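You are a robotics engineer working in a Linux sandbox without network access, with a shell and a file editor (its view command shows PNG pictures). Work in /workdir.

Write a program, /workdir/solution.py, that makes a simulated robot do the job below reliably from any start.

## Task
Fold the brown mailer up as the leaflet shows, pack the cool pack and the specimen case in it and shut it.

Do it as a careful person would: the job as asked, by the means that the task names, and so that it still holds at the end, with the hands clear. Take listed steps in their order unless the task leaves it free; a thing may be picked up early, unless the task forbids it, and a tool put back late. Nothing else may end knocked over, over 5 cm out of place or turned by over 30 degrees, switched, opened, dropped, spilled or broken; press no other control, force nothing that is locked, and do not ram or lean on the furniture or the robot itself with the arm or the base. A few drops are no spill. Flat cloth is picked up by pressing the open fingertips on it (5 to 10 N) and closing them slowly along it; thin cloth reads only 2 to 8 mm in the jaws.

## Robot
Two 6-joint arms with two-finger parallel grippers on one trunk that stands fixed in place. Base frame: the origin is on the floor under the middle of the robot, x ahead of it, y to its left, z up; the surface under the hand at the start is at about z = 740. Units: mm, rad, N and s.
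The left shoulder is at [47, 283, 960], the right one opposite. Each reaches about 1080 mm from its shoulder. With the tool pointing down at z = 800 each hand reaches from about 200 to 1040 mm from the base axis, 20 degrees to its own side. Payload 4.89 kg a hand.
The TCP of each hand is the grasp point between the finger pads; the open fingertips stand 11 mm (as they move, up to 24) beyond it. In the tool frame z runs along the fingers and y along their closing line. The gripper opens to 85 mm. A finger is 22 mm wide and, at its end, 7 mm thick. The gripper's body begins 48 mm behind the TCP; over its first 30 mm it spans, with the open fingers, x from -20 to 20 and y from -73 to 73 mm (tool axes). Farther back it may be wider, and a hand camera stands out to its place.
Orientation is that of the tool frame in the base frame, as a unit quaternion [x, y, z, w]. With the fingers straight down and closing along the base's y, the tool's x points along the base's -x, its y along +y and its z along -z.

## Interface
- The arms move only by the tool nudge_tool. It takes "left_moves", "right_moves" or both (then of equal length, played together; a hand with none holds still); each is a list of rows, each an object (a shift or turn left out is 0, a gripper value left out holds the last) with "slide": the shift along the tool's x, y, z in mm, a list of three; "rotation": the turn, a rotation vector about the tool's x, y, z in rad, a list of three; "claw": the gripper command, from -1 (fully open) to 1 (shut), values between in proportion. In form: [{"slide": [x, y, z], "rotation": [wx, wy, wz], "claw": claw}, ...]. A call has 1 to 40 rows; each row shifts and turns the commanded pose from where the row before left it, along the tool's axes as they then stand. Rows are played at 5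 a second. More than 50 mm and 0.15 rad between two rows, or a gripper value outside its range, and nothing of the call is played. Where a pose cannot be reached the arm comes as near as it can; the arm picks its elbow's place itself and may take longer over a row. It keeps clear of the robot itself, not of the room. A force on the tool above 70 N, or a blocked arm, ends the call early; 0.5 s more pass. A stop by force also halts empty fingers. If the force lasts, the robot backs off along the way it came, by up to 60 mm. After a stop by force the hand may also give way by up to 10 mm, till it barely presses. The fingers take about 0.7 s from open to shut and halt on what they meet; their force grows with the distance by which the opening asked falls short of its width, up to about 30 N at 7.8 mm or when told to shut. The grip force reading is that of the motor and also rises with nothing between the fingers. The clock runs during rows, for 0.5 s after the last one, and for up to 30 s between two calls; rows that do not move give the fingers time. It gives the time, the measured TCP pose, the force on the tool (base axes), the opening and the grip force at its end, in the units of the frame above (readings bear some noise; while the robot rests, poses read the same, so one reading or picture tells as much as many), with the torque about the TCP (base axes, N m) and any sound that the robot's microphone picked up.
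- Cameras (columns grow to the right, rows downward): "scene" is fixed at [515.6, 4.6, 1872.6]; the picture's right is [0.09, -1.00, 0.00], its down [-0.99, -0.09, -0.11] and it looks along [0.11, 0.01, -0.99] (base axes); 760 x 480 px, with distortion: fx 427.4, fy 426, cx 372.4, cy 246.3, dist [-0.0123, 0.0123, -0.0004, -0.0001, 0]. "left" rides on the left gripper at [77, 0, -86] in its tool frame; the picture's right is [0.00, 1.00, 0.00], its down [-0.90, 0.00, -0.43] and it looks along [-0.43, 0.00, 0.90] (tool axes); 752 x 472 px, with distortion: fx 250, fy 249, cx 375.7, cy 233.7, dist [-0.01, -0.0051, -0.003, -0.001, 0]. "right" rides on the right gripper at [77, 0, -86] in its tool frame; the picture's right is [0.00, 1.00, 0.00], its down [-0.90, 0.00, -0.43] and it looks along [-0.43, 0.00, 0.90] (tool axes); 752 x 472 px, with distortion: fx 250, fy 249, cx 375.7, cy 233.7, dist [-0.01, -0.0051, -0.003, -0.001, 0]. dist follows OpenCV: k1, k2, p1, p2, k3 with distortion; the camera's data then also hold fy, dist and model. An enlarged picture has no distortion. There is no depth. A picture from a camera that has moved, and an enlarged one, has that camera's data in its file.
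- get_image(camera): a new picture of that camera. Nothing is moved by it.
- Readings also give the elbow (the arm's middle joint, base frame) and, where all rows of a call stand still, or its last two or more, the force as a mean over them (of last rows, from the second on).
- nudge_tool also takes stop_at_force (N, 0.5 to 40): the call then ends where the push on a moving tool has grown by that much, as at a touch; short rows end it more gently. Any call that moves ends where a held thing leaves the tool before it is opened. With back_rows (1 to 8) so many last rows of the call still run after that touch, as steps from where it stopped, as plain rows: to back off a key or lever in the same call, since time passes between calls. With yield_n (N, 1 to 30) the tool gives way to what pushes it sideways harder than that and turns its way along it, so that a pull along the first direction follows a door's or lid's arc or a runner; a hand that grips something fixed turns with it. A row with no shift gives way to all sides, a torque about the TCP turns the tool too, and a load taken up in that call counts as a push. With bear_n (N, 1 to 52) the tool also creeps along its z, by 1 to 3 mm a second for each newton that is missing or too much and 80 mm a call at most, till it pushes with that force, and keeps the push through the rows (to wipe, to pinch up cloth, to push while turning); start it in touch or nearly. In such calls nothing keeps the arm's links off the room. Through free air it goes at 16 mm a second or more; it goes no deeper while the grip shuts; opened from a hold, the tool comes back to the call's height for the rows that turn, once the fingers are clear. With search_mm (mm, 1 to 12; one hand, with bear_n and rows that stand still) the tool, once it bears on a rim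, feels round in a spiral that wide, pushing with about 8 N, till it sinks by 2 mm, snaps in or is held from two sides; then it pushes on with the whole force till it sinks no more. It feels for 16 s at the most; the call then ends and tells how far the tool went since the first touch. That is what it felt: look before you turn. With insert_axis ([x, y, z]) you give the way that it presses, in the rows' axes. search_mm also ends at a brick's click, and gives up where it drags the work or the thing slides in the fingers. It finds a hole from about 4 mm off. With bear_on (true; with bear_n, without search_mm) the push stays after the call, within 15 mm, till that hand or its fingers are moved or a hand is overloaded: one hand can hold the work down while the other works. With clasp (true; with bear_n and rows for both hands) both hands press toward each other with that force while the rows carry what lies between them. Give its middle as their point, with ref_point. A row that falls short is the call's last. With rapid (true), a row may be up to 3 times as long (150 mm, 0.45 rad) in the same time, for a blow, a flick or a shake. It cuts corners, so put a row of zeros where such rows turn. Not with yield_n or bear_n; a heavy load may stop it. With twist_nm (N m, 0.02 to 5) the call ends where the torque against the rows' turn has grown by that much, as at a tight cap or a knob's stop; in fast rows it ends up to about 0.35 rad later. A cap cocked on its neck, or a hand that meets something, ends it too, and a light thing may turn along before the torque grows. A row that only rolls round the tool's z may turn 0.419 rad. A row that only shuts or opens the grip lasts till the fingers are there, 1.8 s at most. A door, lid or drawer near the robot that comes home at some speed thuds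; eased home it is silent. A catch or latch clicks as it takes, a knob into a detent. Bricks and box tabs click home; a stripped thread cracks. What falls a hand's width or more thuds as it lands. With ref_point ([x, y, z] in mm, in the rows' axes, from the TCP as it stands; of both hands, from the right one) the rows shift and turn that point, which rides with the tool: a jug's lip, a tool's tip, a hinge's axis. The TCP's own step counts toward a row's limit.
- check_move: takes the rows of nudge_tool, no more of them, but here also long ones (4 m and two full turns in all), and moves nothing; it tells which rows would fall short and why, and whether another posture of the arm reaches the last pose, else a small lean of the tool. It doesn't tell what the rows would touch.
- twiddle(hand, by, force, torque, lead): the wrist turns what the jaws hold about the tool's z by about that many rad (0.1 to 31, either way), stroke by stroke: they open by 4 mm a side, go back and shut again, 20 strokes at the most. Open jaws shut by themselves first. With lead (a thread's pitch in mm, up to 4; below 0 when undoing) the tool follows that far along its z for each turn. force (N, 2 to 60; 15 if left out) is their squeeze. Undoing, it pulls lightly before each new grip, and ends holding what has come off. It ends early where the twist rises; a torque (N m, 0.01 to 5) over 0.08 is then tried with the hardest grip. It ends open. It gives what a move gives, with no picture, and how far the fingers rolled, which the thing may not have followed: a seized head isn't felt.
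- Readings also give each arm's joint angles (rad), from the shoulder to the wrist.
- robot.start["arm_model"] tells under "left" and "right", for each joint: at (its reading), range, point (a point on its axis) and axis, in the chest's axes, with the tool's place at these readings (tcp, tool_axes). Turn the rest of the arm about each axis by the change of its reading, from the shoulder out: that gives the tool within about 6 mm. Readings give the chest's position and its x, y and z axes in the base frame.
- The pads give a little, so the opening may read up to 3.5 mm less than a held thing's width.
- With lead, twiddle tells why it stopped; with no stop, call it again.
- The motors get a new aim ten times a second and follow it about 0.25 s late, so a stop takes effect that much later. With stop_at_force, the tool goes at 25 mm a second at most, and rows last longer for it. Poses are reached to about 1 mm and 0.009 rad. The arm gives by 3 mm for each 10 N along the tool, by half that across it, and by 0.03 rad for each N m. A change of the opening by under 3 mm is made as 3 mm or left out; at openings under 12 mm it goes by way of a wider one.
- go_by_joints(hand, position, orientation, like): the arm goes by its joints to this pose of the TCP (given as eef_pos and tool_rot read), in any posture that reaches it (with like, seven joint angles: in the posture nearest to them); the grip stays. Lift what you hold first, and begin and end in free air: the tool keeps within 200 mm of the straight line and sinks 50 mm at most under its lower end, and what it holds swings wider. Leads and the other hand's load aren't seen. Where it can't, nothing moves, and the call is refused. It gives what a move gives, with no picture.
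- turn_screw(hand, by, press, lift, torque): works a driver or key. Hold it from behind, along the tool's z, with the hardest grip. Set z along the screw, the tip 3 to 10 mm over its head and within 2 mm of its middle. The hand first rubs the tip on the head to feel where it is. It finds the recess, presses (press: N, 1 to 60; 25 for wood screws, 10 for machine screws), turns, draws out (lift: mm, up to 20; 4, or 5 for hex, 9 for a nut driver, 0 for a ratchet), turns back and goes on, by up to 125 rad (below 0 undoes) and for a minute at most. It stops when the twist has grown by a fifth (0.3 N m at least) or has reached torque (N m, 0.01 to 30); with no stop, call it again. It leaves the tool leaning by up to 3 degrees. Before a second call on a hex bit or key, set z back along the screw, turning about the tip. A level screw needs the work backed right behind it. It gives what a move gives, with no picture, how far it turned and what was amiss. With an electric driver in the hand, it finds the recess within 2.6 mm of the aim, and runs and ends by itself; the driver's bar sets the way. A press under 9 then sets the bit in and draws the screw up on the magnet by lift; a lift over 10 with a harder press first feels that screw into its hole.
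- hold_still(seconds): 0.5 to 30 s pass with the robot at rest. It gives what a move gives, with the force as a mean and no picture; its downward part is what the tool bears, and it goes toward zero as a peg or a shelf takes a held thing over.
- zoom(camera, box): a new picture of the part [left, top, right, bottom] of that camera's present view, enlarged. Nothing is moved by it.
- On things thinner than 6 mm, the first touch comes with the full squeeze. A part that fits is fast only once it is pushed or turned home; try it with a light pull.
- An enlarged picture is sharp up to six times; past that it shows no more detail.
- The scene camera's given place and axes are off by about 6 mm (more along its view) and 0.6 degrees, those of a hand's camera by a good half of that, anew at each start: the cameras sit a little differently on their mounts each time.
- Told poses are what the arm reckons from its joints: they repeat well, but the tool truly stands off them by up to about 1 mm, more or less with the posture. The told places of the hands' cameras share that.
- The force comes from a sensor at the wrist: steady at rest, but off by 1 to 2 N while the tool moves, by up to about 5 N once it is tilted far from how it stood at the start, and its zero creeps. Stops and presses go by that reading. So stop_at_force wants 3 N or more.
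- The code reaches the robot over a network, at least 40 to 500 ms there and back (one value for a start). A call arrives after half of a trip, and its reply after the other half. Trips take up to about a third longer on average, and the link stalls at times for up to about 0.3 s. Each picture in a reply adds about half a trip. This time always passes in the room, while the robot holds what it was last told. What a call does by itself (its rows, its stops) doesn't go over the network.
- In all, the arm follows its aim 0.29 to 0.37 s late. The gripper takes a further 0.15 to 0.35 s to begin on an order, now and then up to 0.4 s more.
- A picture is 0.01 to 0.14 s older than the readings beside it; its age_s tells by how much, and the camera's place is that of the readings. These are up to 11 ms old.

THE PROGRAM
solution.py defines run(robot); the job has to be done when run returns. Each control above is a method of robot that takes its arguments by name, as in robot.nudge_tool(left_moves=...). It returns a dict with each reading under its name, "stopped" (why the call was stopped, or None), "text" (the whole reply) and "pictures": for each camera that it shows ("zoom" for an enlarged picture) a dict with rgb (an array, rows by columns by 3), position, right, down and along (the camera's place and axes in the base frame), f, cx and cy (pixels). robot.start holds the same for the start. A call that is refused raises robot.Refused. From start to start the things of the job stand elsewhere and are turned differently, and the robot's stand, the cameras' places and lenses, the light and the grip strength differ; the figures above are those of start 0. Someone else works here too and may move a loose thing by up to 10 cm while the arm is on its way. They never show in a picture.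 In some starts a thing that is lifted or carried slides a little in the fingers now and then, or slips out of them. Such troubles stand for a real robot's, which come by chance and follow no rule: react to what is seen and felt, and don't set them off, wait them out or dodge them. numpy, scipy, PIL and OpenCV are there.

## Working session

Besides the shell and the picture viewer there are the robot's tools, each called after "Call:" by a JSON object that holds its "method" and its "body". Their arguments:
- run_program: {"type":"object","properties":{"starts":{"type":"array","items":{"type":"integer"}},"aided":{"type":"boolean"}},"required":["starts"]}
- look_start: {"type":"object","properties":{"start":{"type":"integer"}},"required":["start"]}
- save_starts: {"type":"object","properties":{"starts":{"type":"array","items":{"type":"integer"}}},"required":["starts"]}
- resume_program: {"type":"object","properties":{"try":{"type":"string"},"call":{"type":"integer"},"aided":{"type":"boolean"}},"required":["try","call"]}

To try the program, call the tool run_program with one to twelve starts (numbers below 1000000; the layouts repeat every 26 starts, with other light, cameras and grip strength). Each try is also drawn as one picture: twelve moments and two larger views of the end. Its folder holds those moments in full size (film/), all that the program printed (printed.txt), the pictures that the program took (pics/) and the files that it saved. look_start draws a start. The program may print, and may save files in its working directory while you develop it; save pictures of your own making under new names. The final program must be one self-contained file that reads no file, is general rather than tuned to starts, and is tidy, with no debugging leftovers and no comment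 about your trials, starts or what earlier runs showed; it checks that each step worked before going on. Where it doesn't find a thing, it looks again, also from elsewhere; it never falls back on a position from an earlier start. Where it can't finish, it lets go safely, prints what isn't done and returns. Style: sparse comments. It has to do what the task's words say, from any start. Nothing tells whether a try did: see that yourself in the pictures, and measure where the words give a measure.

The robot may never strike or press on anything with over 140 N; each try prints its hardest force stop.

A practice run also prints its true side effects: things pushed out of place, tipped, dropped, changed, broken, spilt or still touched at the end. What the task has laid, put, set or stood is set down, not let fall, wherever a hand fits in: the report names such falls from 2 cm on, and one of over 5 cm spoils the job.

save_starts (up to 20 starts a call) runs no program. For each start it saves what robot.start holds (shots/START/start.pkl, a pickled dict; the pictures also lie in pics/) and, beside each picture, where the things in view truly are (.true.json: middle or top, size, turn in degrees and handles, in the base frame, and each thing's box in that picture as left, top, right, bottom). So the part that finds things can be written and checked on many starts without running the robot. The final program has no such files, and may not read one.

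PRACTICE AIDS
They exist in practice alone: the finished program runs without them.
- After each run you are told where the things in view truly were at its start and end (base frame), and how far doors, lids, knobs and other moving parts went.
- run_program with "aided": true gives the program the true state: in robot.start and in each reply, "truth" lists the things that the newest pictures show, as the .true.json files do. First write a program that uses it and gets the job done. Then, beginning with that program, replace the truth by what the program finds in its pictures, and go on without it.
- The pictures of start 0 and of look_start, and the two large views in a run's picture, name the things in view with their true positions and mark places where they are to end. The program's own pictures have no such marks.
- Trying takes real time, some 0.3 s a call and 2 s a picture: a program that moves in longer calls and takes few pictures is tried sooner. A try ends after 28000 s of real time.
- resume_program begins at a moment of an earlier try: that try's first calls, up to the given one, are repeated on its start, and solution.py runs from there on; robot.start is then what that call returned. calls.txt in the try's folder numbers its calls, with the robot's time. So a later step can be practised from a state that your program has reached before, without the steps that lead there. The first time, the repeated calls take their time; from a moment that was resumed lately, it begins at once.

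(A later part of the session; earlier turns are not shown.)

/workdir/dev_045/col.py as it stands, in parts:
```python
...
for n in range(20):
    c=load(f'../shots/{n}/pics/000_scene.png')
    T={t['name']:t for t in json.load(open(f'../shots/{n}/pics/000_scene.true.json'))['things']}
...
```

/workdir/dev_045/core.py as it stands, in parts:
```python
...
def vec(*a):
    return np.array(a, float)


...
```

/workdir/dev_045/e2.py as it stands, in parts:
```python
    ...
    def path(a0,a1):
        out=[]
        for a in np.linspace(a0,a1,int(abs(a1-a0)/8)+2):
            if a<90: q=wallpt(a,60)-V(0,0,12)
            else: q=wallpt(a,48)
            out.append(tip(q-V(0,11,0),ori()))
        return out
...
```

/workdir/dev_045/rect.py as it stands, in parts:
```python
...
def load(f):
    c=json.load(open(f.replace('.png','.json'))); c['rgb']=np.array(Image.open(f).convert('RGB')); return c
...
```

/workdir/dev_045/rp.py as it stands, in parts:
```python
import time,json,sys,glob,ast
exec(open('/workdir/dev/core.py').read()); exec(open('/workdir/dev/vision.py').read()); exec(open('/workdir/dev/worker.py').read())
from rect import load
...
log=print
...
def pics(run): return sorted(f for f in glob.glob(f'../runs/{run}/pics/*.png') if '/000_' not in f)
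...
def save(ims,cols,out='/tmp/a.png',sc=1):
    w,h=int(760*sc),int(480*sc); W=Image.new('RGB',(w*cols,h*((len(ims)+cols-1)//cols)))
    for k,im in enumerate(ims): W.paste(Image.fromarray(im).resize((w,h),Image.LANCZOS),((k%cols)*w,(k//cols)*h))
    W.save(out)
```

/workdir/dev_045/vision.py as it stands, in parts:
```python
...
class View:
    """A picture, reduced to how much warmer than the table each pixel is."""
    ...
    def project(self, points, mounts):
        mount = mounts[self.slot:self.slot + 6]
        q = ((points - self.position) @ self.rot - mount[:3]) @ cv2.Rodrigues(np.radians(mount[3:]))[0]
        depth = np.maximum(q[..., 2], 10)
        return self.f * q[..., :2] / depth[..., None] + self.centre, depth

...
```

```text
truly, parts that move: brown mailer right inner wall turns from 90 (shut) to 0 (open) degrees: 0 at the start, 0 to 123.6 on the way, 88.9 at the end; brown mailer right wall top turns from 90 (shut) to 0 (open) degrees: 0 at the start, -0.9 to 91.6 on the way, 90.5 at the end; brown mailer right back ear turns from 90 (shut) to 0 (open) degrees: 0 at the start, -1.9 to 144.4 on the way, 89.5 at the end; brown mailer right outer wall turns from 90 (shut) to 0 (open) degrees: 0 at the start, -0.1 to 92.3 on the way, 89.5 at the end; brown mailer right lid wing turns from 90 (shut) to 0 (open) degrees: 0 at the start, 0 to 160.3 on the way, 94.2 at the end; brown mailer left front ear turns from 90 (shut) to 0 (open) degrees: -0 at the start, -0 to 151.1 on the way, 89.5 at the end; brown mailer front wall turns from 90 (shut) to 0 (open) degrees: 0 at the start, 0 to 133.7 on the way, 89.2 at the end; brown mailer right front ear turns from 90 (shut) to 0 (open) degrees: -0 at the start, -0 to 148.5 on the way, 89.5 at the end
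The mailer is folded, packed and shut.

start 23: the program ran to its end; ended at 1002 s after 431 calls; force stops 0; side effects: none; picture: runs/047_start23/film.png
truly, at the start (base frame, mm): brown mailer middle [724.0, -115.0, 741.0], turned -33.0 degrees; cool pack middle [582.0, 237.0, 749.0], turned 99.0 degrees; brown mailer inside top [726.0, -112.0, 743.0], turned -33.0 degrees; specimen case middle [698.0, -325.0, 749.0], turned 159.0 degrees; brown mailer left back ear middle [672.0, 28.0, 741.0], turned to 0.0 degrees (shut 90.0, open 0.0); brown mailer left lid wing middle [733.0, 99.0, 741.0], turned to 0.0 degrees (shut 90.0, open 0.0); brown mailer left inner wall middle [560.0, -7.0, 741.0], turned to 0.0 degrees (shut 90.0, open 0.0); brown mailer left wall top middle [588.0, -25.0, 741.0], turned to 0.0 degrees (shut 90.0, open 0.0); brown mailer left outer wall middle [616.0, -44.0, 741.0], turned to 0.0 degrees (shut 90.0, open 0.0); brown mailer lid middle [824.0, 37.0, 741.0], turned to -0.0 degrees (shut 90.0, open 0.0); brown mailer back wall middle [775.0, -38.0, 741.0], turned to -0.0 degrees (shut 90.0, open 0.0); brown mailer tuck flap middle [872.0, 110.0, 741.0], turned to -0.0 degrees (shut 90.0, open 0.0); brown mailer left front ear middle [572.0, -123.0, 741.0], turned to -0.0 degrees (shut 90.0, open 0.0); brown mailer front wall middle [673.0, -192.0, 741.0], turned to 0.0 degrees (shut 90.0, open 0.0); brown mailer right front ear middle [776.0, -258.0, 741.0], turned to -0.0 degrees (shut 90.0, open 0.0)
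truly, at the end (base frame, mm): brown mailer middle [643.0, -4.0, 741.0], turned -87.0 degrees; brown mailer left wall top middle [639.0, 91.0, 803.0], turned to 89.8 degrees (shut 90.0, open 0.0); brown mailer right wall top middle [648.0, -99.0, 803.0], turned to 90.2 degrees (shut 90.0, open 0.0); brown mailer left outer wall middle [639.0, 94.0, 772.0], turned to 89.6 degrees (shut 90.0, open 0.0); brown mailer right outer wall middle [648.0, -103.0, 772.0], turned to 89.5 degrees (shut 90.0, open 0.0); brown mailer left lid wing middle [640.0, 81.0, 778.0], turned to 94.7 degrees (shut 90.0, open 0.0); brown mailer right lid wing middle [647.0, -89.0, 778.0], turned to 95.3 degrees (shut 90.0, open 0.0); brown mailer left inner wall middle [639.0, 87.0, 773.0], turned to 89.6 degrees (shut 90.0, open 0.0); brown mailer right inner wall middle [648.0, -96.0, 772.0], turned to 89.1 degrees (shut 90.0, open 0.0); brown mailer lid middle [644.0, -4.0, 800.0], turned to 90.8 degrees (shut 90.0, open 0.0); brown mailer front wall middle [582.0, -7.0, 772.0], turned to 89.2 degrees (shut 90.0, open 0.0); brown mailer tuck flap middle [585.0, -7.0, 771.0], turned to 88.8 degrees (shut 90.0, open 0.0); brown mailer back wall middle [704.0, -2.0, 772.0], turned to 91.2 degrees (shut 90.0, open 0.0)
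truly, parts that move: brown mailer left back ear turns from 90 (shut) to 0 (open) degrees: 0 at the start, -2.3 to 143 on the way, 89.5 at the end; brown mailer left lid wing turns from 90 (shut) to 0 (open) degrees: 0 at the start, 0 to 160.1 on the way, 94.7 at the end; brown mailer left inner wall turns from 90 (shut) to 0 (open) degrees: 0 at the start, 0 to 123.9 on the way, 89.6 at the end; brown mailer left wall top turns from 90 (shut) to 0 (open) degrees: 0 at the start, -1 to 90.8 on the way, 89.8 at the end; brown mailer left outer wall turns from 90 (shut) to 0 (open) degrees: 0 at the start, -0.1 to 90.4 on the way, 89.6 at the end; brown mailer lid turns from 90 (shut) to 0 (open) degrees: -0 at the start, -1.5 to 90.8 on the way, 90.8 at the end; brown mailer back wall turns from 90 (shut) to 0 (open) degrees: -0 at the start, -0 to 136 on the way, 91.2 at the end; brown mailer tuck flap turns from 90 (shut) to 0 (open) degrees: -0 at the start, -0 to 127.1 on the way, 88.8 at the end
The mailer is folded, packed and shut.

start 24: the program ran to its end; ended at 923 s after 460 calls; force stops 0; side effects: none; picture: runs/047_start24/film.png
truly, at the start (base frame, mm): brown mailer middle [689.0, 106.0, 741.0], turned -136.0 degrees; cool pack middle [687.0, 506.0, 749.0], turned 49.0 degrees; brown mailer inside top [692.0, 103.0, 743.0], turned -136.0 degrees; specimen case middle [750.0, -381.0, 749.0], turned 71.0 degrees; brown mailer right inner wall middle [549.0, -31.0, 741.0], turned to 0.0 degrees (shut 90.0, open 0.0); brown mailer right wall top middle [573.0, -7.0, 741.0], turned to 0.0 degrees (shut 90.0, open 0.0); brown mailer right back ear middle [665.0, -44.0, 741.0], turned to 0.0 degrees (shut 90.0, open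 0.0); brown mailer left front ear middle [714.0, 256.0, 741.0], turned to -0.0 degrees (shut 90.0, open 0.0); brown mailer right outer wall middle [597.0, 16.0, 741.0], turned to 0.0 degrees (shut 90.0, open 0.0); brown mailer front wall middle [626.0, 172.0, 741.0], turned to 0.0 degrees (shut 90.0, open 0.0); brown mailer right lid wing middle [739.0, -102.0, 741.0], turned to 0.0 degrees (shut 90.0, open 0.0); brown mailer right front ear middle [538.0, 86.0, 741.0], turned to -0.0 degrees (shut 90.0, open 0.0); brown mailer left outer wall middle [782.0, 196.0, 741.0], turned to 0.0 degrees (shut 90.0, open 0.0); brown mailer left wall top middle [806.0, 219.0, 741.0], turned to 0.0 degrees (shut 90.0, open 0.0); brown mailer left inner wall middle [830.0, 243.0, 741.0], turned to 0.0 degrees (shut 90.0, open 0.0); brown mailer back wall middle [754.0, 40.0, 741.0], turned to -0.0 degrees (shut 90.0, open 0.0)
truly, at the end (base frame, mm): brown mailer left wall top middle [626.0, 95.0, 802.0], turned to 91.8 degrees (shut 90.0, open 0.0); brown mailer right wall top middle [620.0, -96.0, 803.0], turned to 88.5 degrees (shut 90.0, open 0.0); brown mailer left outer wall middle [627.0, 98.0, 772.0], turned to 89.6 degrees (shut 90.0, open 0.0); brown mailer right outer wall middle [620.0, -99.0, 772.0], turned to 89.5 degrees (shut 90.0, open 0.0); brown mailer left lid wing middle [626.0, 84.0, 778.0], turned to 95.5 degrees (shut 90.0, open 0.0); brown mailer right lid wing middle [620.0, -86.0, 778.0], turned to 94.3 degrees (shut 90.0, open 0.0); brown mailer right inner wall middle [621.0, -92.0, 773.0], turned to 90.8 degrees (shut 90.0, open 0.0); brown mailer left inner wall middle [626.0, 91.0, 772.0], turned to 87.5 degrees (shut 90.0, open 0.0); brown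 mailer lid middle [624.0, 0.0, 801.0], turned to 90.4 degrees (shut 90.0, open 0.0); brown mailer tuck flap middle [565.0, 1.0, 772.0], turned to 89.2 degrees (shut 90.0, open 0.0); brown mailer front wall middle [562.0, 1.0, 772.0], turned to 89.2 degrees (shut 90.0, open 0.0); brown mailer back wall middle [684.0, -2.0, 772.0], turned to 91.2 degrees (shut 90.0, open 0.0)
truly, parts that move: brown mailer right inner wall turns from 90 (shut) to 0 (open) degrees: 0 at the start, 0 to 122.3 on the way, 90.8 at the end; brown mailer right wall top turns from 90 (shut) to 0 (open) degrees: 0 at the start, -1.1 to 89.6 on the way, 88.5 at the end; brown mailer right back ear turns from 90 (shut) to 0 (open) degrees: 0 at the start, -1.3 to 144.4 on the way, 89.5 at the end; brown mailer left front ear turns from 90 (shut) to 0 (open) degrees: -0 at the start, -0 to 149.6 on the way, 89.5 at the end; brown mailer right outer wall turns from 90 (shut) to 0 (open) degrees: 0 at the start, 0 to 92.3 on the way, 89.5 at the end; brown mailer front wall turns from 90 (shut) to 0 (open) degrees: 0 at the start, 0 to 132.2 on the way, 89.2 at the end; brown mailer right lid wing turns from 90 (shut) to 0 (open) degrees: 0 at the start, 0 to 159.9 on the way, 94.3 at the end; brown mailer right front ear turns from 90 (shut) to 0 (open) degrees: -0 at the start, -0 to 150.3 on the way, 89.5 at the end
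The mailer is folded, packed and shut.

start 25: the program ran to its end; ended at 887 s after 447 calls; force stops 0; side effects: none; picture: runs/047_start25/film.png
truly, at the start (base frame, mm): brown mailer middle [773.0, 45.0, 741.0], turned 138.0 degrees; cool pack middle [724.0, 400.0, 749.0], turned -90.0 degrees; brown mailer inside top [771.0, 42.0, 743.0], turned 138.0 degrees; specimen case middle [692.0, -317.0, 749.0], turned 55.0 degrees; brown mailer left lid wing middle [730.0, -165.0, 741.0], turned to 0.0 degrees (shut 90.0, open 0.0); brown mailer tuck flap middle [591.0, -154.0, 741.0], turned to -0.0 degrees (shut 90.0, open 0.0); brown mailer left back ear middle [802.0, -105.0, 741.0], turned to 0.0 degrees (shut 90.0, open 0.0); brown mailer lid middle [650.0, -90.0, 741.0], turned to -0.0 degrees (shut 90.0, open 0.0); brown mailer back wall middle [711.0, -23.0, 741.0], turned to -0.0 degrees (shut 90.0, open 0.0); brown mailer right inner wall middle [629.0, 177.0, 741.0], turned to 0.0 degrees (shut 90.0, open 0.0); brown mailer right front ear middle [744.0, 194.0, 741.0], turned to -0.0 degrees (shut 90.0, open 0.0); brown mailer left wall top middle [893.0, -65.0, 741.0], turned to 0.0 degrees (shut 90.0, open 0.0); brown mailer left inner wall middle [918.0, -88.0, 741.0], turned to 0.0 degrees (shut 90.0, open 0.0); brown mailer right wall top middle [653.0, 155.0, 741.0], turned to 0.0 degrees (shut 90.0, open 0.0); brown mailer left outer wall middle [868.0, -43.0, 741.0], turned to 0.0 degrees (shut 90.0, open 0.0); brown mailer right outer wall middle [678.0, 132.0, 741.0], turned to 0.0 degrees (shut 90.0, open 0.0)
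truly, at the end (base frame, mm): brown mailer left wall top middle [668.0, 98.0, 803.0], turned to 88.9 degrees (shut 90.0, open 0.0); brown mailer right wall top middle [669.0, -92.0, 803.0], turned to 85.5 degrees (shut 90.0, open 0.0); brown mailer left outer wall middle [668.0, 101.0, 772.0], turned to 89.6 degrees (shut 90.0, open 0.0); brown mailer right outer wall middle [669.0, -96.0, 772.0], turned to 89.6 degrees (shut 90.0, open 0.0); brown mailer left lid wing middle [668.0, 88.0, 778.0], turned to 94.7 degrees (shut 90.0, open 0.0); brown mailer right lid wing middle [669.0, -82.0, 778.0], turned to 95.5 degrees (shut 90.0, open 0.0); brown mailer right inner wall middle [669.0, -89.0, 773.0], turned to 93.8 degrees (shut 90.0, open 0.0); brown mailer left inner wall middle [668.0, 94.0, 773.0], turned to 90.4 degrees (shut 90.0, open 0.0); brown mailer lid middle [669.0, 3.0, 800.0], turned to 91.1 degrees (shut 90.0, open 0.0); brown mailer front wall middle [607.0, 2.0, 772.0], turned to 89.3 degrees (shut 90.0, open 0.0); brown mailer tuck flap middle [610.0, 2.0, 771.0], turned to 88.5 degrees (shut 90.0, open 0.0); brown mailer back wall middle [729.0, 3.0, 772.0], turned to 91.1 degrees (shut 90.0, open 0.0)
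truly, parts that move: brown mailer left lid wing turns from 90 (shut) to 0 (open) degrees: 0 at the start, 0 to 164.6 on the way, 94.7 at the end; brown mailer tuck flap turns from 90 (shut) to 0 (open) degrees: -0 at the start, -0 to 124.8 on the way, 88.5 at the end; brown mailer left back ear turns from 90 (shut) to 0 (open) degrees: 0 at the start, -2 to 145.7 on the way, 89.5 at the end; brown mailer lid turns from 90 (shut) to 0 (open) degrees: -0 at the start, -1.6 to 91.1 on the way, 91.1 at the end; brown mailer back wall turns from 90 (shut) to 0 (open) degrees: -0 at the start, -0 to 135.8 on the way, 91.1 at the end; brown mailer right inner wall turns from 90 (shut) to 0 (open) degrees: 0 at the start, 0 to 134.5 on the way, 93.8 at the end; brown mailer right front ear turns from 90 (shut) to 0 (open) degrees: -0 at the start, -0 to 150.3 on the way, 89.5 at the end; brown mailer left wall top turns from 90 (shut) to 0 (open) degrees: 0 at the start, -1.1 to 90.1 on the way, 88.9 at the end
The mailer is folded, packed and shut.

start 61: the program ran to its end; ended at 857 s after 451 calls; force stops 0; side effects: none; picture: runs/047_start61/film.png
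truly, at the start (base frame, mm): brown mailer middle [824.0, 46.0, 741.0], turned 137.0 degrees; cool pack middle [763.0, 299.0, 749.0], turned 179.0 degrees; brown mailer inside top [822.0, 43.0, 743.0], turned 137.0 degrees; specimen case middle [865.0, -287.0, 749.0], turned 14.0 degrees; brown mailer tuck flap middle [640.0, -151.0, 741.0], turned to -0.0 degrees (shut 90.0, open 0.0); brown mailer right inner wall middle [681.0, 180.0, 741.0], turned to 0.0 degrees (shut 90.0, open 0.0); brown mailer right wall top middle [705.0, 157.0, 741.0], turned to 0.0 degrees (shut 90.0, open 0.0); brown mailer right back ear middle [673.0, 63.0, 741.0], turned to 0.0 degrees (shut 90.0, open 0.0); brown mailer right outer wall middle [730.0, 134.0, 741.0], turned to 0.0 degrees (shut 90.0, open 0.0); brown mailer left lid wing middle [779.0, -163.0, 741.0], turned to 0.0 degrees (shut 90.0, open 0.0); brown mailer right lid wing middle [619.0, -13.0, 741.0], turned to 0.0 degrees (shut 90.0, open 0.0); brown mailer lid middle [700.0, -87.0, 741.0], turned to -0.0 degrees (shut 90.0, open 0.0); brown mailer right front ear middle [797.0, 196.0, 741.0], turned to -0.0 degrees (shut 90.0, open 0.0); brown mailer back wall middle [761.0, -21.0, 741.0], turned to -0.0 degrees (shut 90.0, open 0.0); brown mailer left back ear middle [852.0, -104.0, 741.0], turned to 0.0 degrees (shut 90.0, open 0.0)
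truly, at the end (base frame, mm): brown mailer left wall top middle [643.0, 99.0, 803.0], turned to 89.0 degrees (shut 90.0, open 0.0); brown mailer right wall top middle [641.0, -92.0, 803.0], turned to 90.0 degrees (shut 90.0, open 0.0); brown mailer left outer wall middle [643.0, 102.0, 772.0], turned to 89.6 degrees (shut 90.0, open 0.0); brown mailer right outer wall middle [640.0, -95.0, 772.0], turned to 89.5 degrees (shut 90.0, open 0.0); brown mailer left lid wing middle [643.0, 89.0, 778.0], turned to 94.6 degrees (shut 90.0, open 0.0); brown mailer left inner wall middle [643.0, 95.0, 773.0], turned to 90.3 degrees (shut 90.0, open 0.0); brown mailer right lid wing middle [641.0, -82.0, 778.0], turned to 94.3 degrees (shut 90.0, open 0.0); brown mailer right inner wall middle [641.0, -88.0, 772.0], turned to 89.3 degrees (shut 90.0, open 0.0); brown mailer lid middle [642.0, 3.0, 800.0], turned to 91.1 degrees (shut 90.0, open 0.0); brown mailer front wall middle [580.0, 4.0, 772.0], turned to 89.3 degrees (shut 90.0, open 0.0); brown mailer tuck flap middle [583.0, 4.0, 771.0], turned to 88.5 degrees (shut 90.0, open 0.0); brown mailer back wall middle [703.0, 3.0, 772.0], turned to 91.1 degrees (shut 90.0, open 0.0)
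truly, parts that move: brown mailer tuck flap turns from 90 (shut) to 0 (open) degrees: -0 at the start, -0 to 124.3 on the way, 88.5 at the end; brown mailer right inner wall turns from 90 (shut) to 0 (open) degrees: 0 at the start, 0 to 123.4 on the way, 89.3 at the end; brown mailer right wall top turns from 90 (shut) to 0 (open) degrees: 0 at the start, -0.9 to 91.2 on the way, 90 at the end; brown mailer right back ear turns from 90 (shut) to 0 (open) degrees: 0 at the start, -1.8 to 144.9 on the way, 89.5 at the end; brown mailer right outer wall turns from 90 (shut) to 0 (open) degrees: 0 at the start, -0.1 to 92.5 on the way, 89.5 at the end; brown mailer left lid wing turns from 90 (shut) to 0 (open) degrees: 0 at the start, 0 to 160.5 on the way, 94.6 at the end; brown mailer right lid wing turns from 90 (shut) to 0 (open) degrees: 0 at the start, 0 to 160 on the way, 94.3 at the end; brown mailer lid turns from 90 (shut) to 0 (open) degrees: -0 at the start, -1.7 to 91.1 on the way, 91.1 at the end
The mailer is folded, packed and shut.

start 45: the program ran to its end; ended at 896 s after 443 calls; force stops 0; side effects: none; picture: runs/047_start45/film.png
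truly, at the start (base frame, mm): brown mailer middle [760.0, 24.0, 741.0], turned -156.0 degrees; cool pack middle [725.0, 294.0, 749.0], turned 66.0 degrees; brown mailer inside top [761.0, 21.0, 743.0], turned -156.0 degrees; specimen case middle [740.0, -354.0, 749.0], turned -55.0 degrees; brown mailer right inner wall middle [581.0, -56.0, 741.0], turned to 0.0 degrees (shut 90.0, open 0.0); brown mailer right back ear middle [685.0, -108.0, 741.0], turned to 0.0 degrees (shut 90.0, open 0.0); brown mailer right wall top middle [611.0, -42.0, 741.0], turned to 0.0 degrees (shut 90.0, open 0.0); brown mailer right front ear middle [611.0, 57.0, 741.0], turned to -0.0 degrees (shut 90.0, open 0.0); brown mailer right lid wing middle [735.0, -188.0, 741.0], turned to 0.0 degrees (shut 90.0, open 0.0); brown mailer front wall middle [722.0, 108.0, 741.0], turned to 0.0 degrees (shut 90.0, open 0.0); brown mailer right outer wall middle [642.0, -28.0, 741.0], turned to 0.0 degrees (shut 90.0, open 0.0); brown mailer left front ear middle [834.0, 157.0, 741.0], turned to -0.0 degrees (shut 90.0, open 0.0); brown mailer back wall middle [797.0, -60.0, 741.0], turned to -0.0 degrees (shut 90.0, open 0.0); brown mailer lid middle [834.0, -142.0, 741.0], turned to -0.0 degrees (shut 90.0, open 0.0); brown mailer tuck flap middle [870.0, -221.0, 741.0], turned to -0.0 degrees (shut 90.0, open 0.0); brown mailer left outer wall middle [877.0, 77.0, 741.0], turned to 0.0 degrees (shut 90.0, open 0.0)
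truly, at the end (base frame, mm): brown mailer middle [641.0, 4.0, 741.0], turned -91.0 degrees; brown mailer right wall top middle [639.0, -91.0, 803.0], turned to 89.2 degrees (shut 90.0, open 0.0); brown mailer left wall top middle [642.0, 99.0, 803.0], turned to 89.0 degrees (shut 90.0, open 0.0); brown mailer right outer wall middle [639.0, -94.0, 772.0], turned to 89.5 degrees (shut 90.0, open 0.0); brown mailer left outer wall middle [642.0, 103.0, 772.0], turned to 89.6 degrees (shut 90.0, open 0.0); brown mailer right lid wing middle [639.0, -81.0, 778.0], turned to 96.0 degrees (shut 90.0, open 0.0); brown mailer left lid wing middle [642.0, 89.0, 778.0], turned to 94.9 degrees (shut 90.0, open 0.0); brown mailer right inner wall middle [639.0, -87.0, 773.0], turned to 90.2 degrees (shut 90.0, open 0.0); brown mailer left inner wall middle [642.0, 95.0, 773.0], turned to 90.3 degrees (shut 90.0, open 0.0); brown mailer lid middle [641.0, 4.0, 801.0], turned to 90.3 degrees (shut 90.0, open 0.0); brown mailer tuck flap middle [582.0, 5.0, 772.0], turned to 89.4 degrees (shut 90.0, open 0.0); brown mailer front wall middle [579.0, 5.0, 772.0], turned to 89.2 degrees (shut 90.0, open 0.0); brown mailer back wall middle [702.0, 3.0, 772.0], turned to 91.2 degrees (shut 90.0, open 0.0)
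truly, parts that move: brown mailer right inner wall turns from 90 (shut) to 0 (open) degrees: 0 at the start, 0 to 121.9 on the way, 90.2 at the end; brown mailer right back ear turns from 90 (shut) to 0 (open) degrees: 0 at the start, -1.2 to 145.5 on the way, 89.5 at the end; brown mailer right wall top turns from 90 (shut) to 0 (open) degrees: 0 at the start, -1 to 90.3 on the way, 89.2 at the end; brown mailer right front ear turns from 90 (shut) to 0 (open) degrees: -0 at the start, -0 to 149.8 on the way, 89.5 at the end; brown mailer right lid wing turns from 90 (shut) to 0 (open) degrees: 0 at the start, 0 to 162.7 on the way, 96 at the end; brown mailer front wall turns from 90 (shut) to 0 (open) degrees: 0 at the start, 0 to 133.4 on the way, 89.2 at the end; brown mailer right outer wall turns from 90 (shut) to 0 (open) degrees: 0 at the start, -0.1 to 92.1 on the way, 89.5 at the end; brown mailer left front ear turns from 90 (shut) to 0 (open) degrees: -0 at the start, -0 to 150.9 on the way, 89.5 at the end
The mailer is folded, packed and shut.

start 57: the program ran to its end; ended at 824 s after 447 calls; force stops 0; side effects: none; picture: runs/047_start57/film.png
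truly, at the start (base frame, mm): brown mailer middle [774.0, -14.0, 741.0], turned -167.0 degrees; cool pack middle [739.0, 275.0, 749.0], turned -42.0 degrees; brown mailer inside top [775.0, -17.0, 743.0], turned -167.0 degrees; specimen case middle [817.0, -422.0, 749.0], turned 47.0 degrees; brown mailer right front ear middle [635.0, 47.0, 741.0], turned to -0.0 degrees (shut 90.0, open 0.0); brown mailer front wall middle [754.0, 76.0, 741.0], turned to 0.0 degrees (shut 90.0, open 0.0); brown mailer right lid wing middle [709.0, -217.0, 741.0], turned to 0.0 degrees (shut 90.0, open 0.0); brown mailer right back ear middle [676.0, -130.0, 741.0], turned to 0.0 degrees (shut 90.0, open 0.0); brown mailer left front ear middle [873.0, 103.0, 741.0], turned to -0.0 degrees (shut 90.0, open 0.0); brown mailer right inner wall middle [583.0, -58.0, 741.0], turned to 0.0 degrees (shut 90.0, open 0.0); brown mailer right outer wall middle [649.0, -43.0, 741.0], turned to 0.0 degrees (shut 90.0, open 0.0); brown mailer right wall top middle [616.0, -50.0, 741.0], turned to 0.0 degrees (shut 90.0, open 0.0); brown mailer lid middle [816.0, -191.0, 741.0], turned to -0.0 degrees (shut 90.0, open 0.0); brown mailer tuck flap middle [835.0, -276.0, 741.0], turned to -0.0 degrees (shut 90.0, open 0.0); brown mailer back wall middle [795.0, -103.0, 741.0], turned to -0.0 degrees (shut 90.0, open 0.0); brown mailer left outer wall middle [900.0, 16.0, 741.0], turned to 0.0 degrees (shut 90.0, open 0.0)
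truly, at the end (base frame, mm): brown mailer middle [639.0, 5.0, 741.0], turned -91.0 degrees; brown mailer right wall top middle [637.0, -91.0, 803.0], turned to 89.8 degrees (shut 90.0, open 0.0); brown mailer left wall top middle [641.0, 100.0, 802.0], turned to 92.3 degrees (shut 90.0, open 0.0); brown mailer right outer wall middle [637.0, -94.0, 772.0], turned to 89.5 degrees (shut 90.0, open 0.0); brown mailer left outer wall middle [641.0, 103.0, 772.0], turned to 89.6 degrees (shut 90.0, open 0.0); brown mailer right lid wing middle [637.0, -80.0, 778.0], turned to 94.8 degrees (shut 90.0, open 0.0); brown mailer right inner wall middle [637.0, -87.0, 773.0], turned to 89.6 degrees (shut 90.0, open 0.0); brown mailer left lid wing middle [641.0, 90.0, 778.0], turned to 95.2 degrees (shut 90.0, open 0.0); brown mailer left inner wall middle [641.0, 96.0, 772.0], turned to 87.0 degrees (shut 90.0, open 0.0); brown mailer lid middle [639.0, 5.0, 800.0], turned to 90.7 degrees (shut 90.0, open 0.0); brown mailer front wall middle [577.0, 6.0, 772.0], turned to 89.2 degrees (shut 90.0, open 0.0); brown mailer tuck flap middle [580.0, 6.0, 771.0], turned to 88.9 degrees (shut 90.0, open 0.0); brown mailer back wall middle [700.0, 3.0, 772.0], turned to 91.2 degrees (shut 90.0, open 0.0)
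truly, parts that move: brown mailer right front ear turns from 90 (shut) to 0 (open) degrees: -0 at the start, -0 to 151.1 on the way, 89.5 at the end; brown mailer front wall turns from 90 (shut) to 0 (open) degrees: 0 at the start, 0 to 134 on the way, 89.2 at the end; brown mailer right lid wing turns from 90 (shut) to 0 (open) degrees: 0 at the start, 0 to 161.1 on the way, 94.8 at the end; brown mailer right back ear turns from 90 (shut) to 0 (open) degrees: 0 at the start, -2.2 to 144.5 on the way, 89.5 at the end; brown mailer left front ear turns from 90 (shut) to 0 (open) degrees: -0 at the start, -0 to 151.2 on the way, 89.5 at the end; brown mailer right inner wall turns from 90 (shut) to 0 (open) degrees: 0 at the start, 0 to 124.3 on the way, 89.6 at the end; brown mailer right outer wall turns from 90 (shut) to 0 (open) degrees: 0 at the start, -0.1 to 92.6 on the way, 89.5 at the end; brown mailer right wall top turns from 90 (shut) to 0 (open) degrees: 0 at the start, -0.9 to 90.9 on the way, 89.8 at the end
The mailer is folded, packed and shut.

start 60: the program ran to its end; ended at 944 s after 437 calls; force stops 0; side effects: none; picture: runs/047_start60/film.png
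truly, at the start (base frame, mm): brown mailer middle [787.0, 37.0, 741.0], turned 16.0 degrees; cool pack middle [789.0, 413.0, 749.0], turned 41.0 degrees; brown mailer inside top [786.0, 41.0, 743.0], turned 16.0 degrees; specimen case middle [823.0, -297.0, 749.0], turned 20.0 degrees; brown mailer left lid wing middle [632.0, 184.0, 741.0], turned to 0.0 degrees (shut 90.0, open 0.0); brown mailer tuck flap middle [714.0, 296.0, 741.0], turned to -0.0 degrees (shut 90.0, open 0.0); brown mailer lid middle [738.0, 213.0, 741.0], turned to -0.0 degrees (shut 90.0, open 0.0); brown mailer left back ear middle [645.0, 92.0, 741.0], turned to 0.0 degrees (shut 90.0, open 0.0); brown mailer left front ear middle [694.0, -83.0, 741.0], turned to -0.0 degrees (shut 90.0, open 0.0); brown mailer back wall middle [762.0, 126.0, 741.0], turned to -0.0 degrees (shut 90.0, open 0.0); brown mailer front wall middle [812.0, -51.0, 741.0], turned to 0.0 degrees (shut 90.0, open 0.0); brown mailer left inner wall middle [598.0, -16.0, 741.0], turned to 0.0 degrees (shut 90.0, open 0.0); brown mailer left wall top middle [630.0, -7.0, 741.0], turned to 0.0 degrees (shut 90.0, open 0.0); brown mailer left outer wall middle [663.0, 2.0, 741.0], turned to 0.0 degrees (shut 90.0, open 0.0); brown mailer right lid wing middle [843.0, 244.0, 741.0], turned to 0.0 degrees (shut 90.0, open 0.0)
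truly, at the end (base frame, mm): brown mailer left wall top middle [656.0, 90.0, 802.0], turned to 91.4 degrees (shut 90.0, open 0.0); brown mailer right wall top middle [665.0, -100.0, 802.0], turned to 90.5 degrees (shut 90.0, open 0.0); brown mailer left outer wall middle [655.0, 93.0, 772.0], turned to 89.6 degrees (shut 90.0, open 0.0); brown mailer right outer wall middle [665.0, -103.0, 772.0], turned to 89.5 degrees (shut 90.0, open 0.0); brown mailer left lid wing middle [656.0, 80.0, 778.0], turned to 95.3 degrees (shut 90.0, open 0.0); brown mailer right lid wing middle [664.0, -90.0, 778.0], turned to 94.9 degrees (shut 90.0, open 0.0); brown mailer left inner wall middle [656.0, 86.0, 772.0], turned to 87.9 degrees (shut 90.0, open 0.0); brown mailer right inner wall middle [665.0, -96.0, 772.0], turned to 88.8 degrees (shut 90.0, open 0.0); brown mailer lid middle [661.0, -5.0, 800.0], turned to 91.0 degrees (shut 90.0, open 0.0); brown mailer front wall middle [598.0, -8.0, 772.0], turned to 89.2 degrees (shut 90.0, open 0.0); brown mailer tuck flap middle [601.0, -8.0, 771.0], turned to 88.6 degrees (shut 90.0, open 0.0); brown mailer back wall middle [721.0, -2.0, 772.0], turned to 91.2 degrees (shut 90.0, open 0.0)
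truly, parts that move: brown mailer left lid wing turns from 90 (shut) to 0 (open) degrees: 0 at the start, 0 to 161.4 on the way, 95.3 at the end; brown mailer tuck flap turns from 90 (shut) to 0 (open) degrees: -0 at the start, -0 to 123.9 on the way, 88.6 at the end; brown mailer lid turns from 90 (shut) to 0 (open) degrees: -0 at the start, -2.2 to 91 on the way, 91 at the end; brown mailer left back ear turns from 90 (shut) to 0 (open) degrees: 0 at the start, -1.4 to 144.7 on the way, 89.5 at the end; brown mailer left front ear turns from 90 (shut) to 0 (open) degrees: -0 at the start, -0 to 149.7 on the way, 89.5 at the end; brown mailer back wall turns from 90 (shut) to 0 (open) degrees: -0 at the start, -0 to 135.1 on the way, 91.2 at the end; brown mailer front wall turns from 90 (shut) to 0 (open) degrees: 0 at the start, -0.2 to 133.1 on the way, 89.2 at the end; brown mailer left inner wall turns from 90 (shut) to 0 (open) degrees: 0 at the start, 0 to 125.2 on the way, 87.9 at the end
The mailer is folded, packed and shut.

start 64: the program ran to its end; ended at 924 s after 462 calls; force stops 0; side effects: none; picture: runs/047_start64/film.png
truly, at the start (base frame, mm): brown mailer middle [768.0, 9.0, 741.0], turned 102.0 degrees; cool pack middle [720.0, 485.0, 749.0], turned 40.0 degrees; brown mailer inside top [765.0, 8.0, 743.0], turned 102.0 degrees; specimen case middle [813.0, -314.0, 749.0], turned -56.0 degrees; brown mailer left lid wing middle [612.0, -137.0, 741.0], turned to 0.0 degrees (shut 90.0, open 0.0); brown mailer left back ear middle [705.0, -130.0, 741.0], turned to 0.0 degrees (shut 90.0, open 0.0); brown mailer tuck flap middle [505.0, -47.0, 741.0], turned to -0.0 degrees (shut 90.0, open 0.0); brown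 mailer lid middle [590.0, -29.0, 741.0], turned to -0.0 degrees (shut 90.0, open 0.0); brown mailer right inner wall middle [728.0, 201.0, 741.0], turned to 0.0 degrees (shut 90.0, open 0.0); brown mailer right wall top middle [735.0, 168.0, 741.0], turned to 0.0 degrees (shut 90.0, open 0.0); brown mailer back wall middle [678.0, -10.0, 741.0], turned to -0.0 degrees (shut 90.0, open 0.0); brown mailer left wall top middle [802.0, -150.0, 741.0], turned to 0.0 degrees (shut 90.0, open 0.0); brown mailer left inner wall middle [809.0, -183.0, 741.0], turned to 0.0 degrees (shut 90.0, open 0.0); brown mailer right back ear middle [654.0, 110.0, 741.0], turned to 0.0 degrees (shut 90.0, open 0.0); brown mailer left outer wall middle [795.0, -117.0, 741.0], turned to 0.0 degrees (shut 90.0, open 0.0); brown mailer right outer wall middle [742.0, 135.0, 741.0], turned to 0.0 degrees (shut 90.0, open 0.0)
truly, at the end (base frame, mm): brown mailer left wall top middle [650.0, 97.0, 803.0], turned to 90.1 degrees (shut 90.0, open 0.0); brown mailer right wall top middle [645.0, -94.0, 803.0], turned to 88.5 degrees (shut 90.0, open 0.0); brown mailer left outer wall middle [650.0, 100.0, 772.0], turned to 89.5 degrees (shut 90.0, open 0.0); brown mailer left lid wing middle [650.0, 87.0, 778.0], turned to 94.5 degrees (shut 90.0, open 0.0); brown mailer right outer wall middle [645.0, -97.0, 772.0], turned to 89.5 degrees (shut 90.0, open 0.0); brown mailer right lid wing middle [645.0, -84.0, 778.0], turned to 94.4 degrees (shut 90.0, open 0.0); brown mailer left inner wall middle [650.0, 93.0, 772.0], turned to 89.2 degrees (shut 90.0, open 0.0); brown mailer right inner wall middle [645.0, -90.0, 773.0], turned to 90.9 degrees (shut 90.0, open 0.0); brown mailer lid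 middle [648.0, 2.0, 800.0], turned to 91.1 degrees (shut 90.0, open 0.0); brown mailer front wall middle [586.0, 3.0, 772.0], turned to 89.3 degrees (shut 90.0, open 0.0); brown mailer tuck flap middle [589.0, 3.0, 771.0], turned to 88.4 degrees (shut 90.0, open 0.0); brown mailer back wall middle [708.0, 0.0, 772.0], turned to 91.1 degrees (shut 90.0, open 0.0)
truly, parts that move: brown mailer left lid wing turns from 90 (shut) to 0 (open) degrees: 0 at the start, 0 to 160.3 on the way, 94.5 at the end; brown mailer left back ear turns from 90 (shut) to 0 (open) degrees: 0 at the start, -1.6 to 144.1 on the way, 89.5 at the end; brown mailer tuck flap turns from 90 (shut) to 0 (open) degrees: -0 at the start, -0 to 124.5 on the way, 88.4 at the end; brown mailer lid turns from 90 (shut) to 0 (open) degrees: -0 at the start, -1.8 to 91.1 on the way, 91.1 at the end; brown mailer right inner wall turns from 90 (shut) to 0 (open) degrees: 0 at the start, 0 to 124.3 on the way, 90.9 at the end; brown mailer right wall top turns from 90 (shut) to 0 (open) degrees: 0 at the start, -1.1 to 89.6 on the way, 88.5 at the end; brown mailer back wall turns from 90 (shut) to 0 (open) degrees: -0 at the start, -0 to 135.5 on the way, 91.1 at the end; brown mailer left wall top turns from 90 (shut) to 0 (open) degrees: 0 at the start, -0.9 to 91.4 on the way, 90.1 at the end
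Could not shut the lid: the lid stands at only 83 degrees.
Not done: shut the lid

start 66: the program ran to its end; ended at 758 s after 420 calls; force stops 0; side effects: none; picture: runs/047_start66/film.png
truly, at the start (base frame, mm): brown mailer middle [673.0, 175.0, 741.0], turned 153.0 degrees; cool pack middle [840.0, 448.0, 749.0], turned -73.0 degrees; brown mailer inside top [671.0, 171.0, 743.0], turned 153.0 degrees; specimen case middle [777.0, -227.0, 749.0], turned -118.0 degrees; brown mailer right front ear middle [606.0, 311.0, 741.0], turned to -0.0 degrees (shut 90.0, open 0.0); brown mailer tuck flap middle [550.0, -65.0, 741.0], turned to -0.0 degrees (shut 90.0, open 0.0); brown mailer lid middle [590.0, 12.0, 741.0], turned to -0.0 degrees (shut 90.0, open 0.0); brown mailer right wall top middle [528.0, 249.0, 741.0], turned to -0.0 degrees (shut 90.0, open 0.0); brown mailer right inner wall middle [499.0, 264.0, 741.0], turned to -0.0 degrees (shut 90.0, open 0.0); brown mailer right outer wall middle [558.0, 234.0, 741.0], turned to -0.0 degrees (shut 90.0, open 0.0); brown mailer left lid wing middle [687.0, -39.0, 741.0], turned to 0.0 degrees (shut 90.0, open 0.0); brown mailer right lid wing middle [492.0, 61.0, 741.0], turned to 0.0 degrees (shut 90.0, open 0.0); brown mailer front wall middle [715.0, 256.0, 741.0], turned to 0.0 degrees (shut 90.0, open 0.0); brown mailer back wall middle [631.0, 93.0, 741.0], turned to -0.0 degrees (shut 90.0, open 0.0); brown mailer right back ear middle [523.0, 150.0, 741.0], turned to 0.0 degrees (shut 90.0, open 0.0); brown mailer left back ear middle [740.0, 38.0, 741.0], turned to 0.0 degrees (shut 90.0, open 0.0)
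truly, at the end (base frame, mm): brown mailer right wall top middle [646.0, -94.0, 803.0], turned to 89.3 degrees (shut 90.0, open 0.0); brown mailer left wall top middle [650.0, 96.0, 802.0], turned to 90.5 degrees (shut 90.0, open 0.0); brown mailer right outer wall middle [646.0, -97.0, 772.0], turned to 89.5 degrees (shut 90.0, open 0.0); brown mailer left outer wall middle [650.0, 100.0, 772.0], turned to 89.6 degrees (shut 90.0, open 0.0); brown mailer right lid wing middle [646.0, -84.0, 778.0], turned to 93.5 degrees (shut 90.0, open 0.0); brown mailer left lid wing middle [650.0, 86.0, 778.0], turned to 94.7 degrees (shut 90.0, open 0.0); brown mailer right inner wall middle [646.0, -90.0, 773.0], turned to 90.0 degrees (shut 90.0, open 0.0); brown mailer left inner wall middle [650.0, 93.0, 772.0], turned to 88.8 degrees (shut 90.0, open 0.0); brown mailer lid middle [648.0, 1.0, 801.0], turned to 90.7 degrees (shut 90.0, open 0.0); brown mailer front wall middle [586.0, 3.0, 772.0], turned to 89.2 degrees (shut 90.0, open 0.0); brown mailer tuck flap middle [589.0, 2.0, 772.0], turned to 88.9 degrees (shut 90.0, open 0.0); brown mailer back wall middle [709.0, 0.0, 772.0], turned to 91.1 degrees (shut 90.0, open 0.0)
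truly, parts that move: brown mailer right front ear turns from 90 (shut) to 0 (open) degrees: -0 at the start, -0 to 149.2 on the way, 89.5 at the end; brown mailer tuck flap turns from 90 (shut) to 0 (open) degrees: -0 at the start, -0 to 120.9 on the way, 88.9 at the end; brown mailer lid turns from 90 (shut) to 0 (open) degrees: -0 at the start, -1.6 to 90.7 on the way, 90.7 at the end; brown mailer right wall top turns from 90 (shut) to 0 (open) degrees: -0 at the start, -0.9 to 89.4 on the way, 89.3 at the end; brown mailer right inner wall turns from 90 (shut) to 0 (open) degrees: -0 at the start, -0 to 122.1 on the way, 90 at the end; brown mailer right outer wall turns from 90 (shut) to 0 (open) degrees: -0 at the start, -0 to 92.8 on the way, 89.5 at the end; brown mailer left lid wing turns from 90 (shut) to 0 (open) degrees: 0 at the start, 0 to 161.1 on the way, 94.7 at the end; brown mailer right lid wing turns from 90 (shut) to 0 (open) degrees: 0 at the start, 0 to 159.1 on the way, 93.5 at the end
The mailer is folded, packed and shut.
```

```bash
cd /workdir/dev; cat > /tmp/pk.py <<'E'
import sys; sys.path.insert(0,'/workdir/dev')
from rp import *
ims=[]
for r in sorted(glob.glob(f'../runs/{sys.argv[1]}_*'),key=lambda s:int(s.split('start')[1])):
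    fs=[f for f in pics(r.split('/')[-1]) if f.endswith('scene.png')]; best=None
    for f in fs[-16:]:
        p=load(f); u=View('scene',p).project(vec(648,0,760),np.zeros(18))[0].astype(int)
        c=p['rgb'][max(0,u[1]-50):u[1]+45,u[0]-75:u[0]+75]; g=c.astype(float)+6; w=np.log(g[...,0]/g[...,2])
        if (w[35:,:75]<-0.45).sum()>250 and (w[35:,75:]>1.25).sum()>120: best=c
    im=cv2.resize(best if best is not None else c,(760,480),interpolation=cv2.INTER_CUBIC)
    cv2.putText(im,r.split('start')[1]+('' if best is not None else ' ?'),(10,70),0,2.4,(0,0,0),6); ims.append(im)
save(ims,4,sc=0.36)
E
python3 /tmp/pk.py 047
```

```text
(no output)
```

View /tmp/a.png

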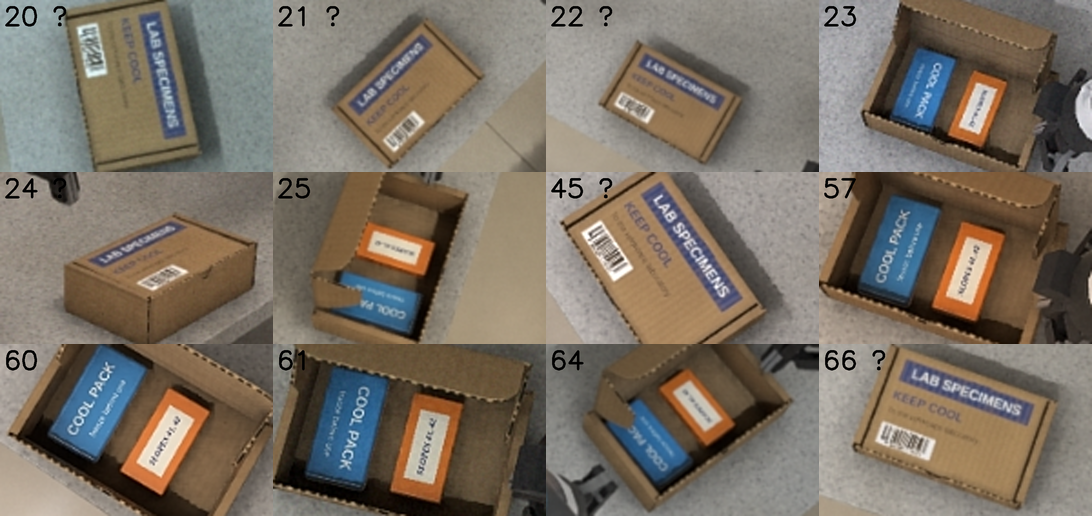

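```bash
cd /workdir/dev; cat > pk.py <<'E'
# pk.py RUN : the open box as the left hand's camera saw it, with most of both items' colours in it, late in each try
from rp import *
ims=[]
for r in sorted(glob.glob(f'../runs/{sys.argv[1]}_*'),key=lambda s:int(s.split('start')[1])):
    best=(-1,None)
    for f in [f for f in pics(r.split('/')[-1]) if not f.endswith('scene.png')][-22:]:
        p=load(f); v=View('left',p); u=v.project(vec(648,0,760),np.zeros(18))[0].astype(int)
        crop=lambda a:np.pad(a,((200,200),(200,200))+((0,0),)*(a.ndim-2))[u[1]+200-70:u[1]+200+70,u[0]+200-110:u[0]+200+110]
        w=crop(v.warmth); s=min((w<-0.55).sum(),2*(w>1.05).sum())
        if s>best[0] and w.shape==(140,220): best=(s,crop(p['rgb']))
    im=cv2.resize(best[1],(760,480),interpolation=cv2.INTER_CUBIC)
    cv2.putText(im,r.split('start')[1],(10,70),0,2.4,(255,255,0),6); ims.append(im)
save(ims,4,sc=0.33)
E
python3 pk.py 047
```

```text
(no output)
```

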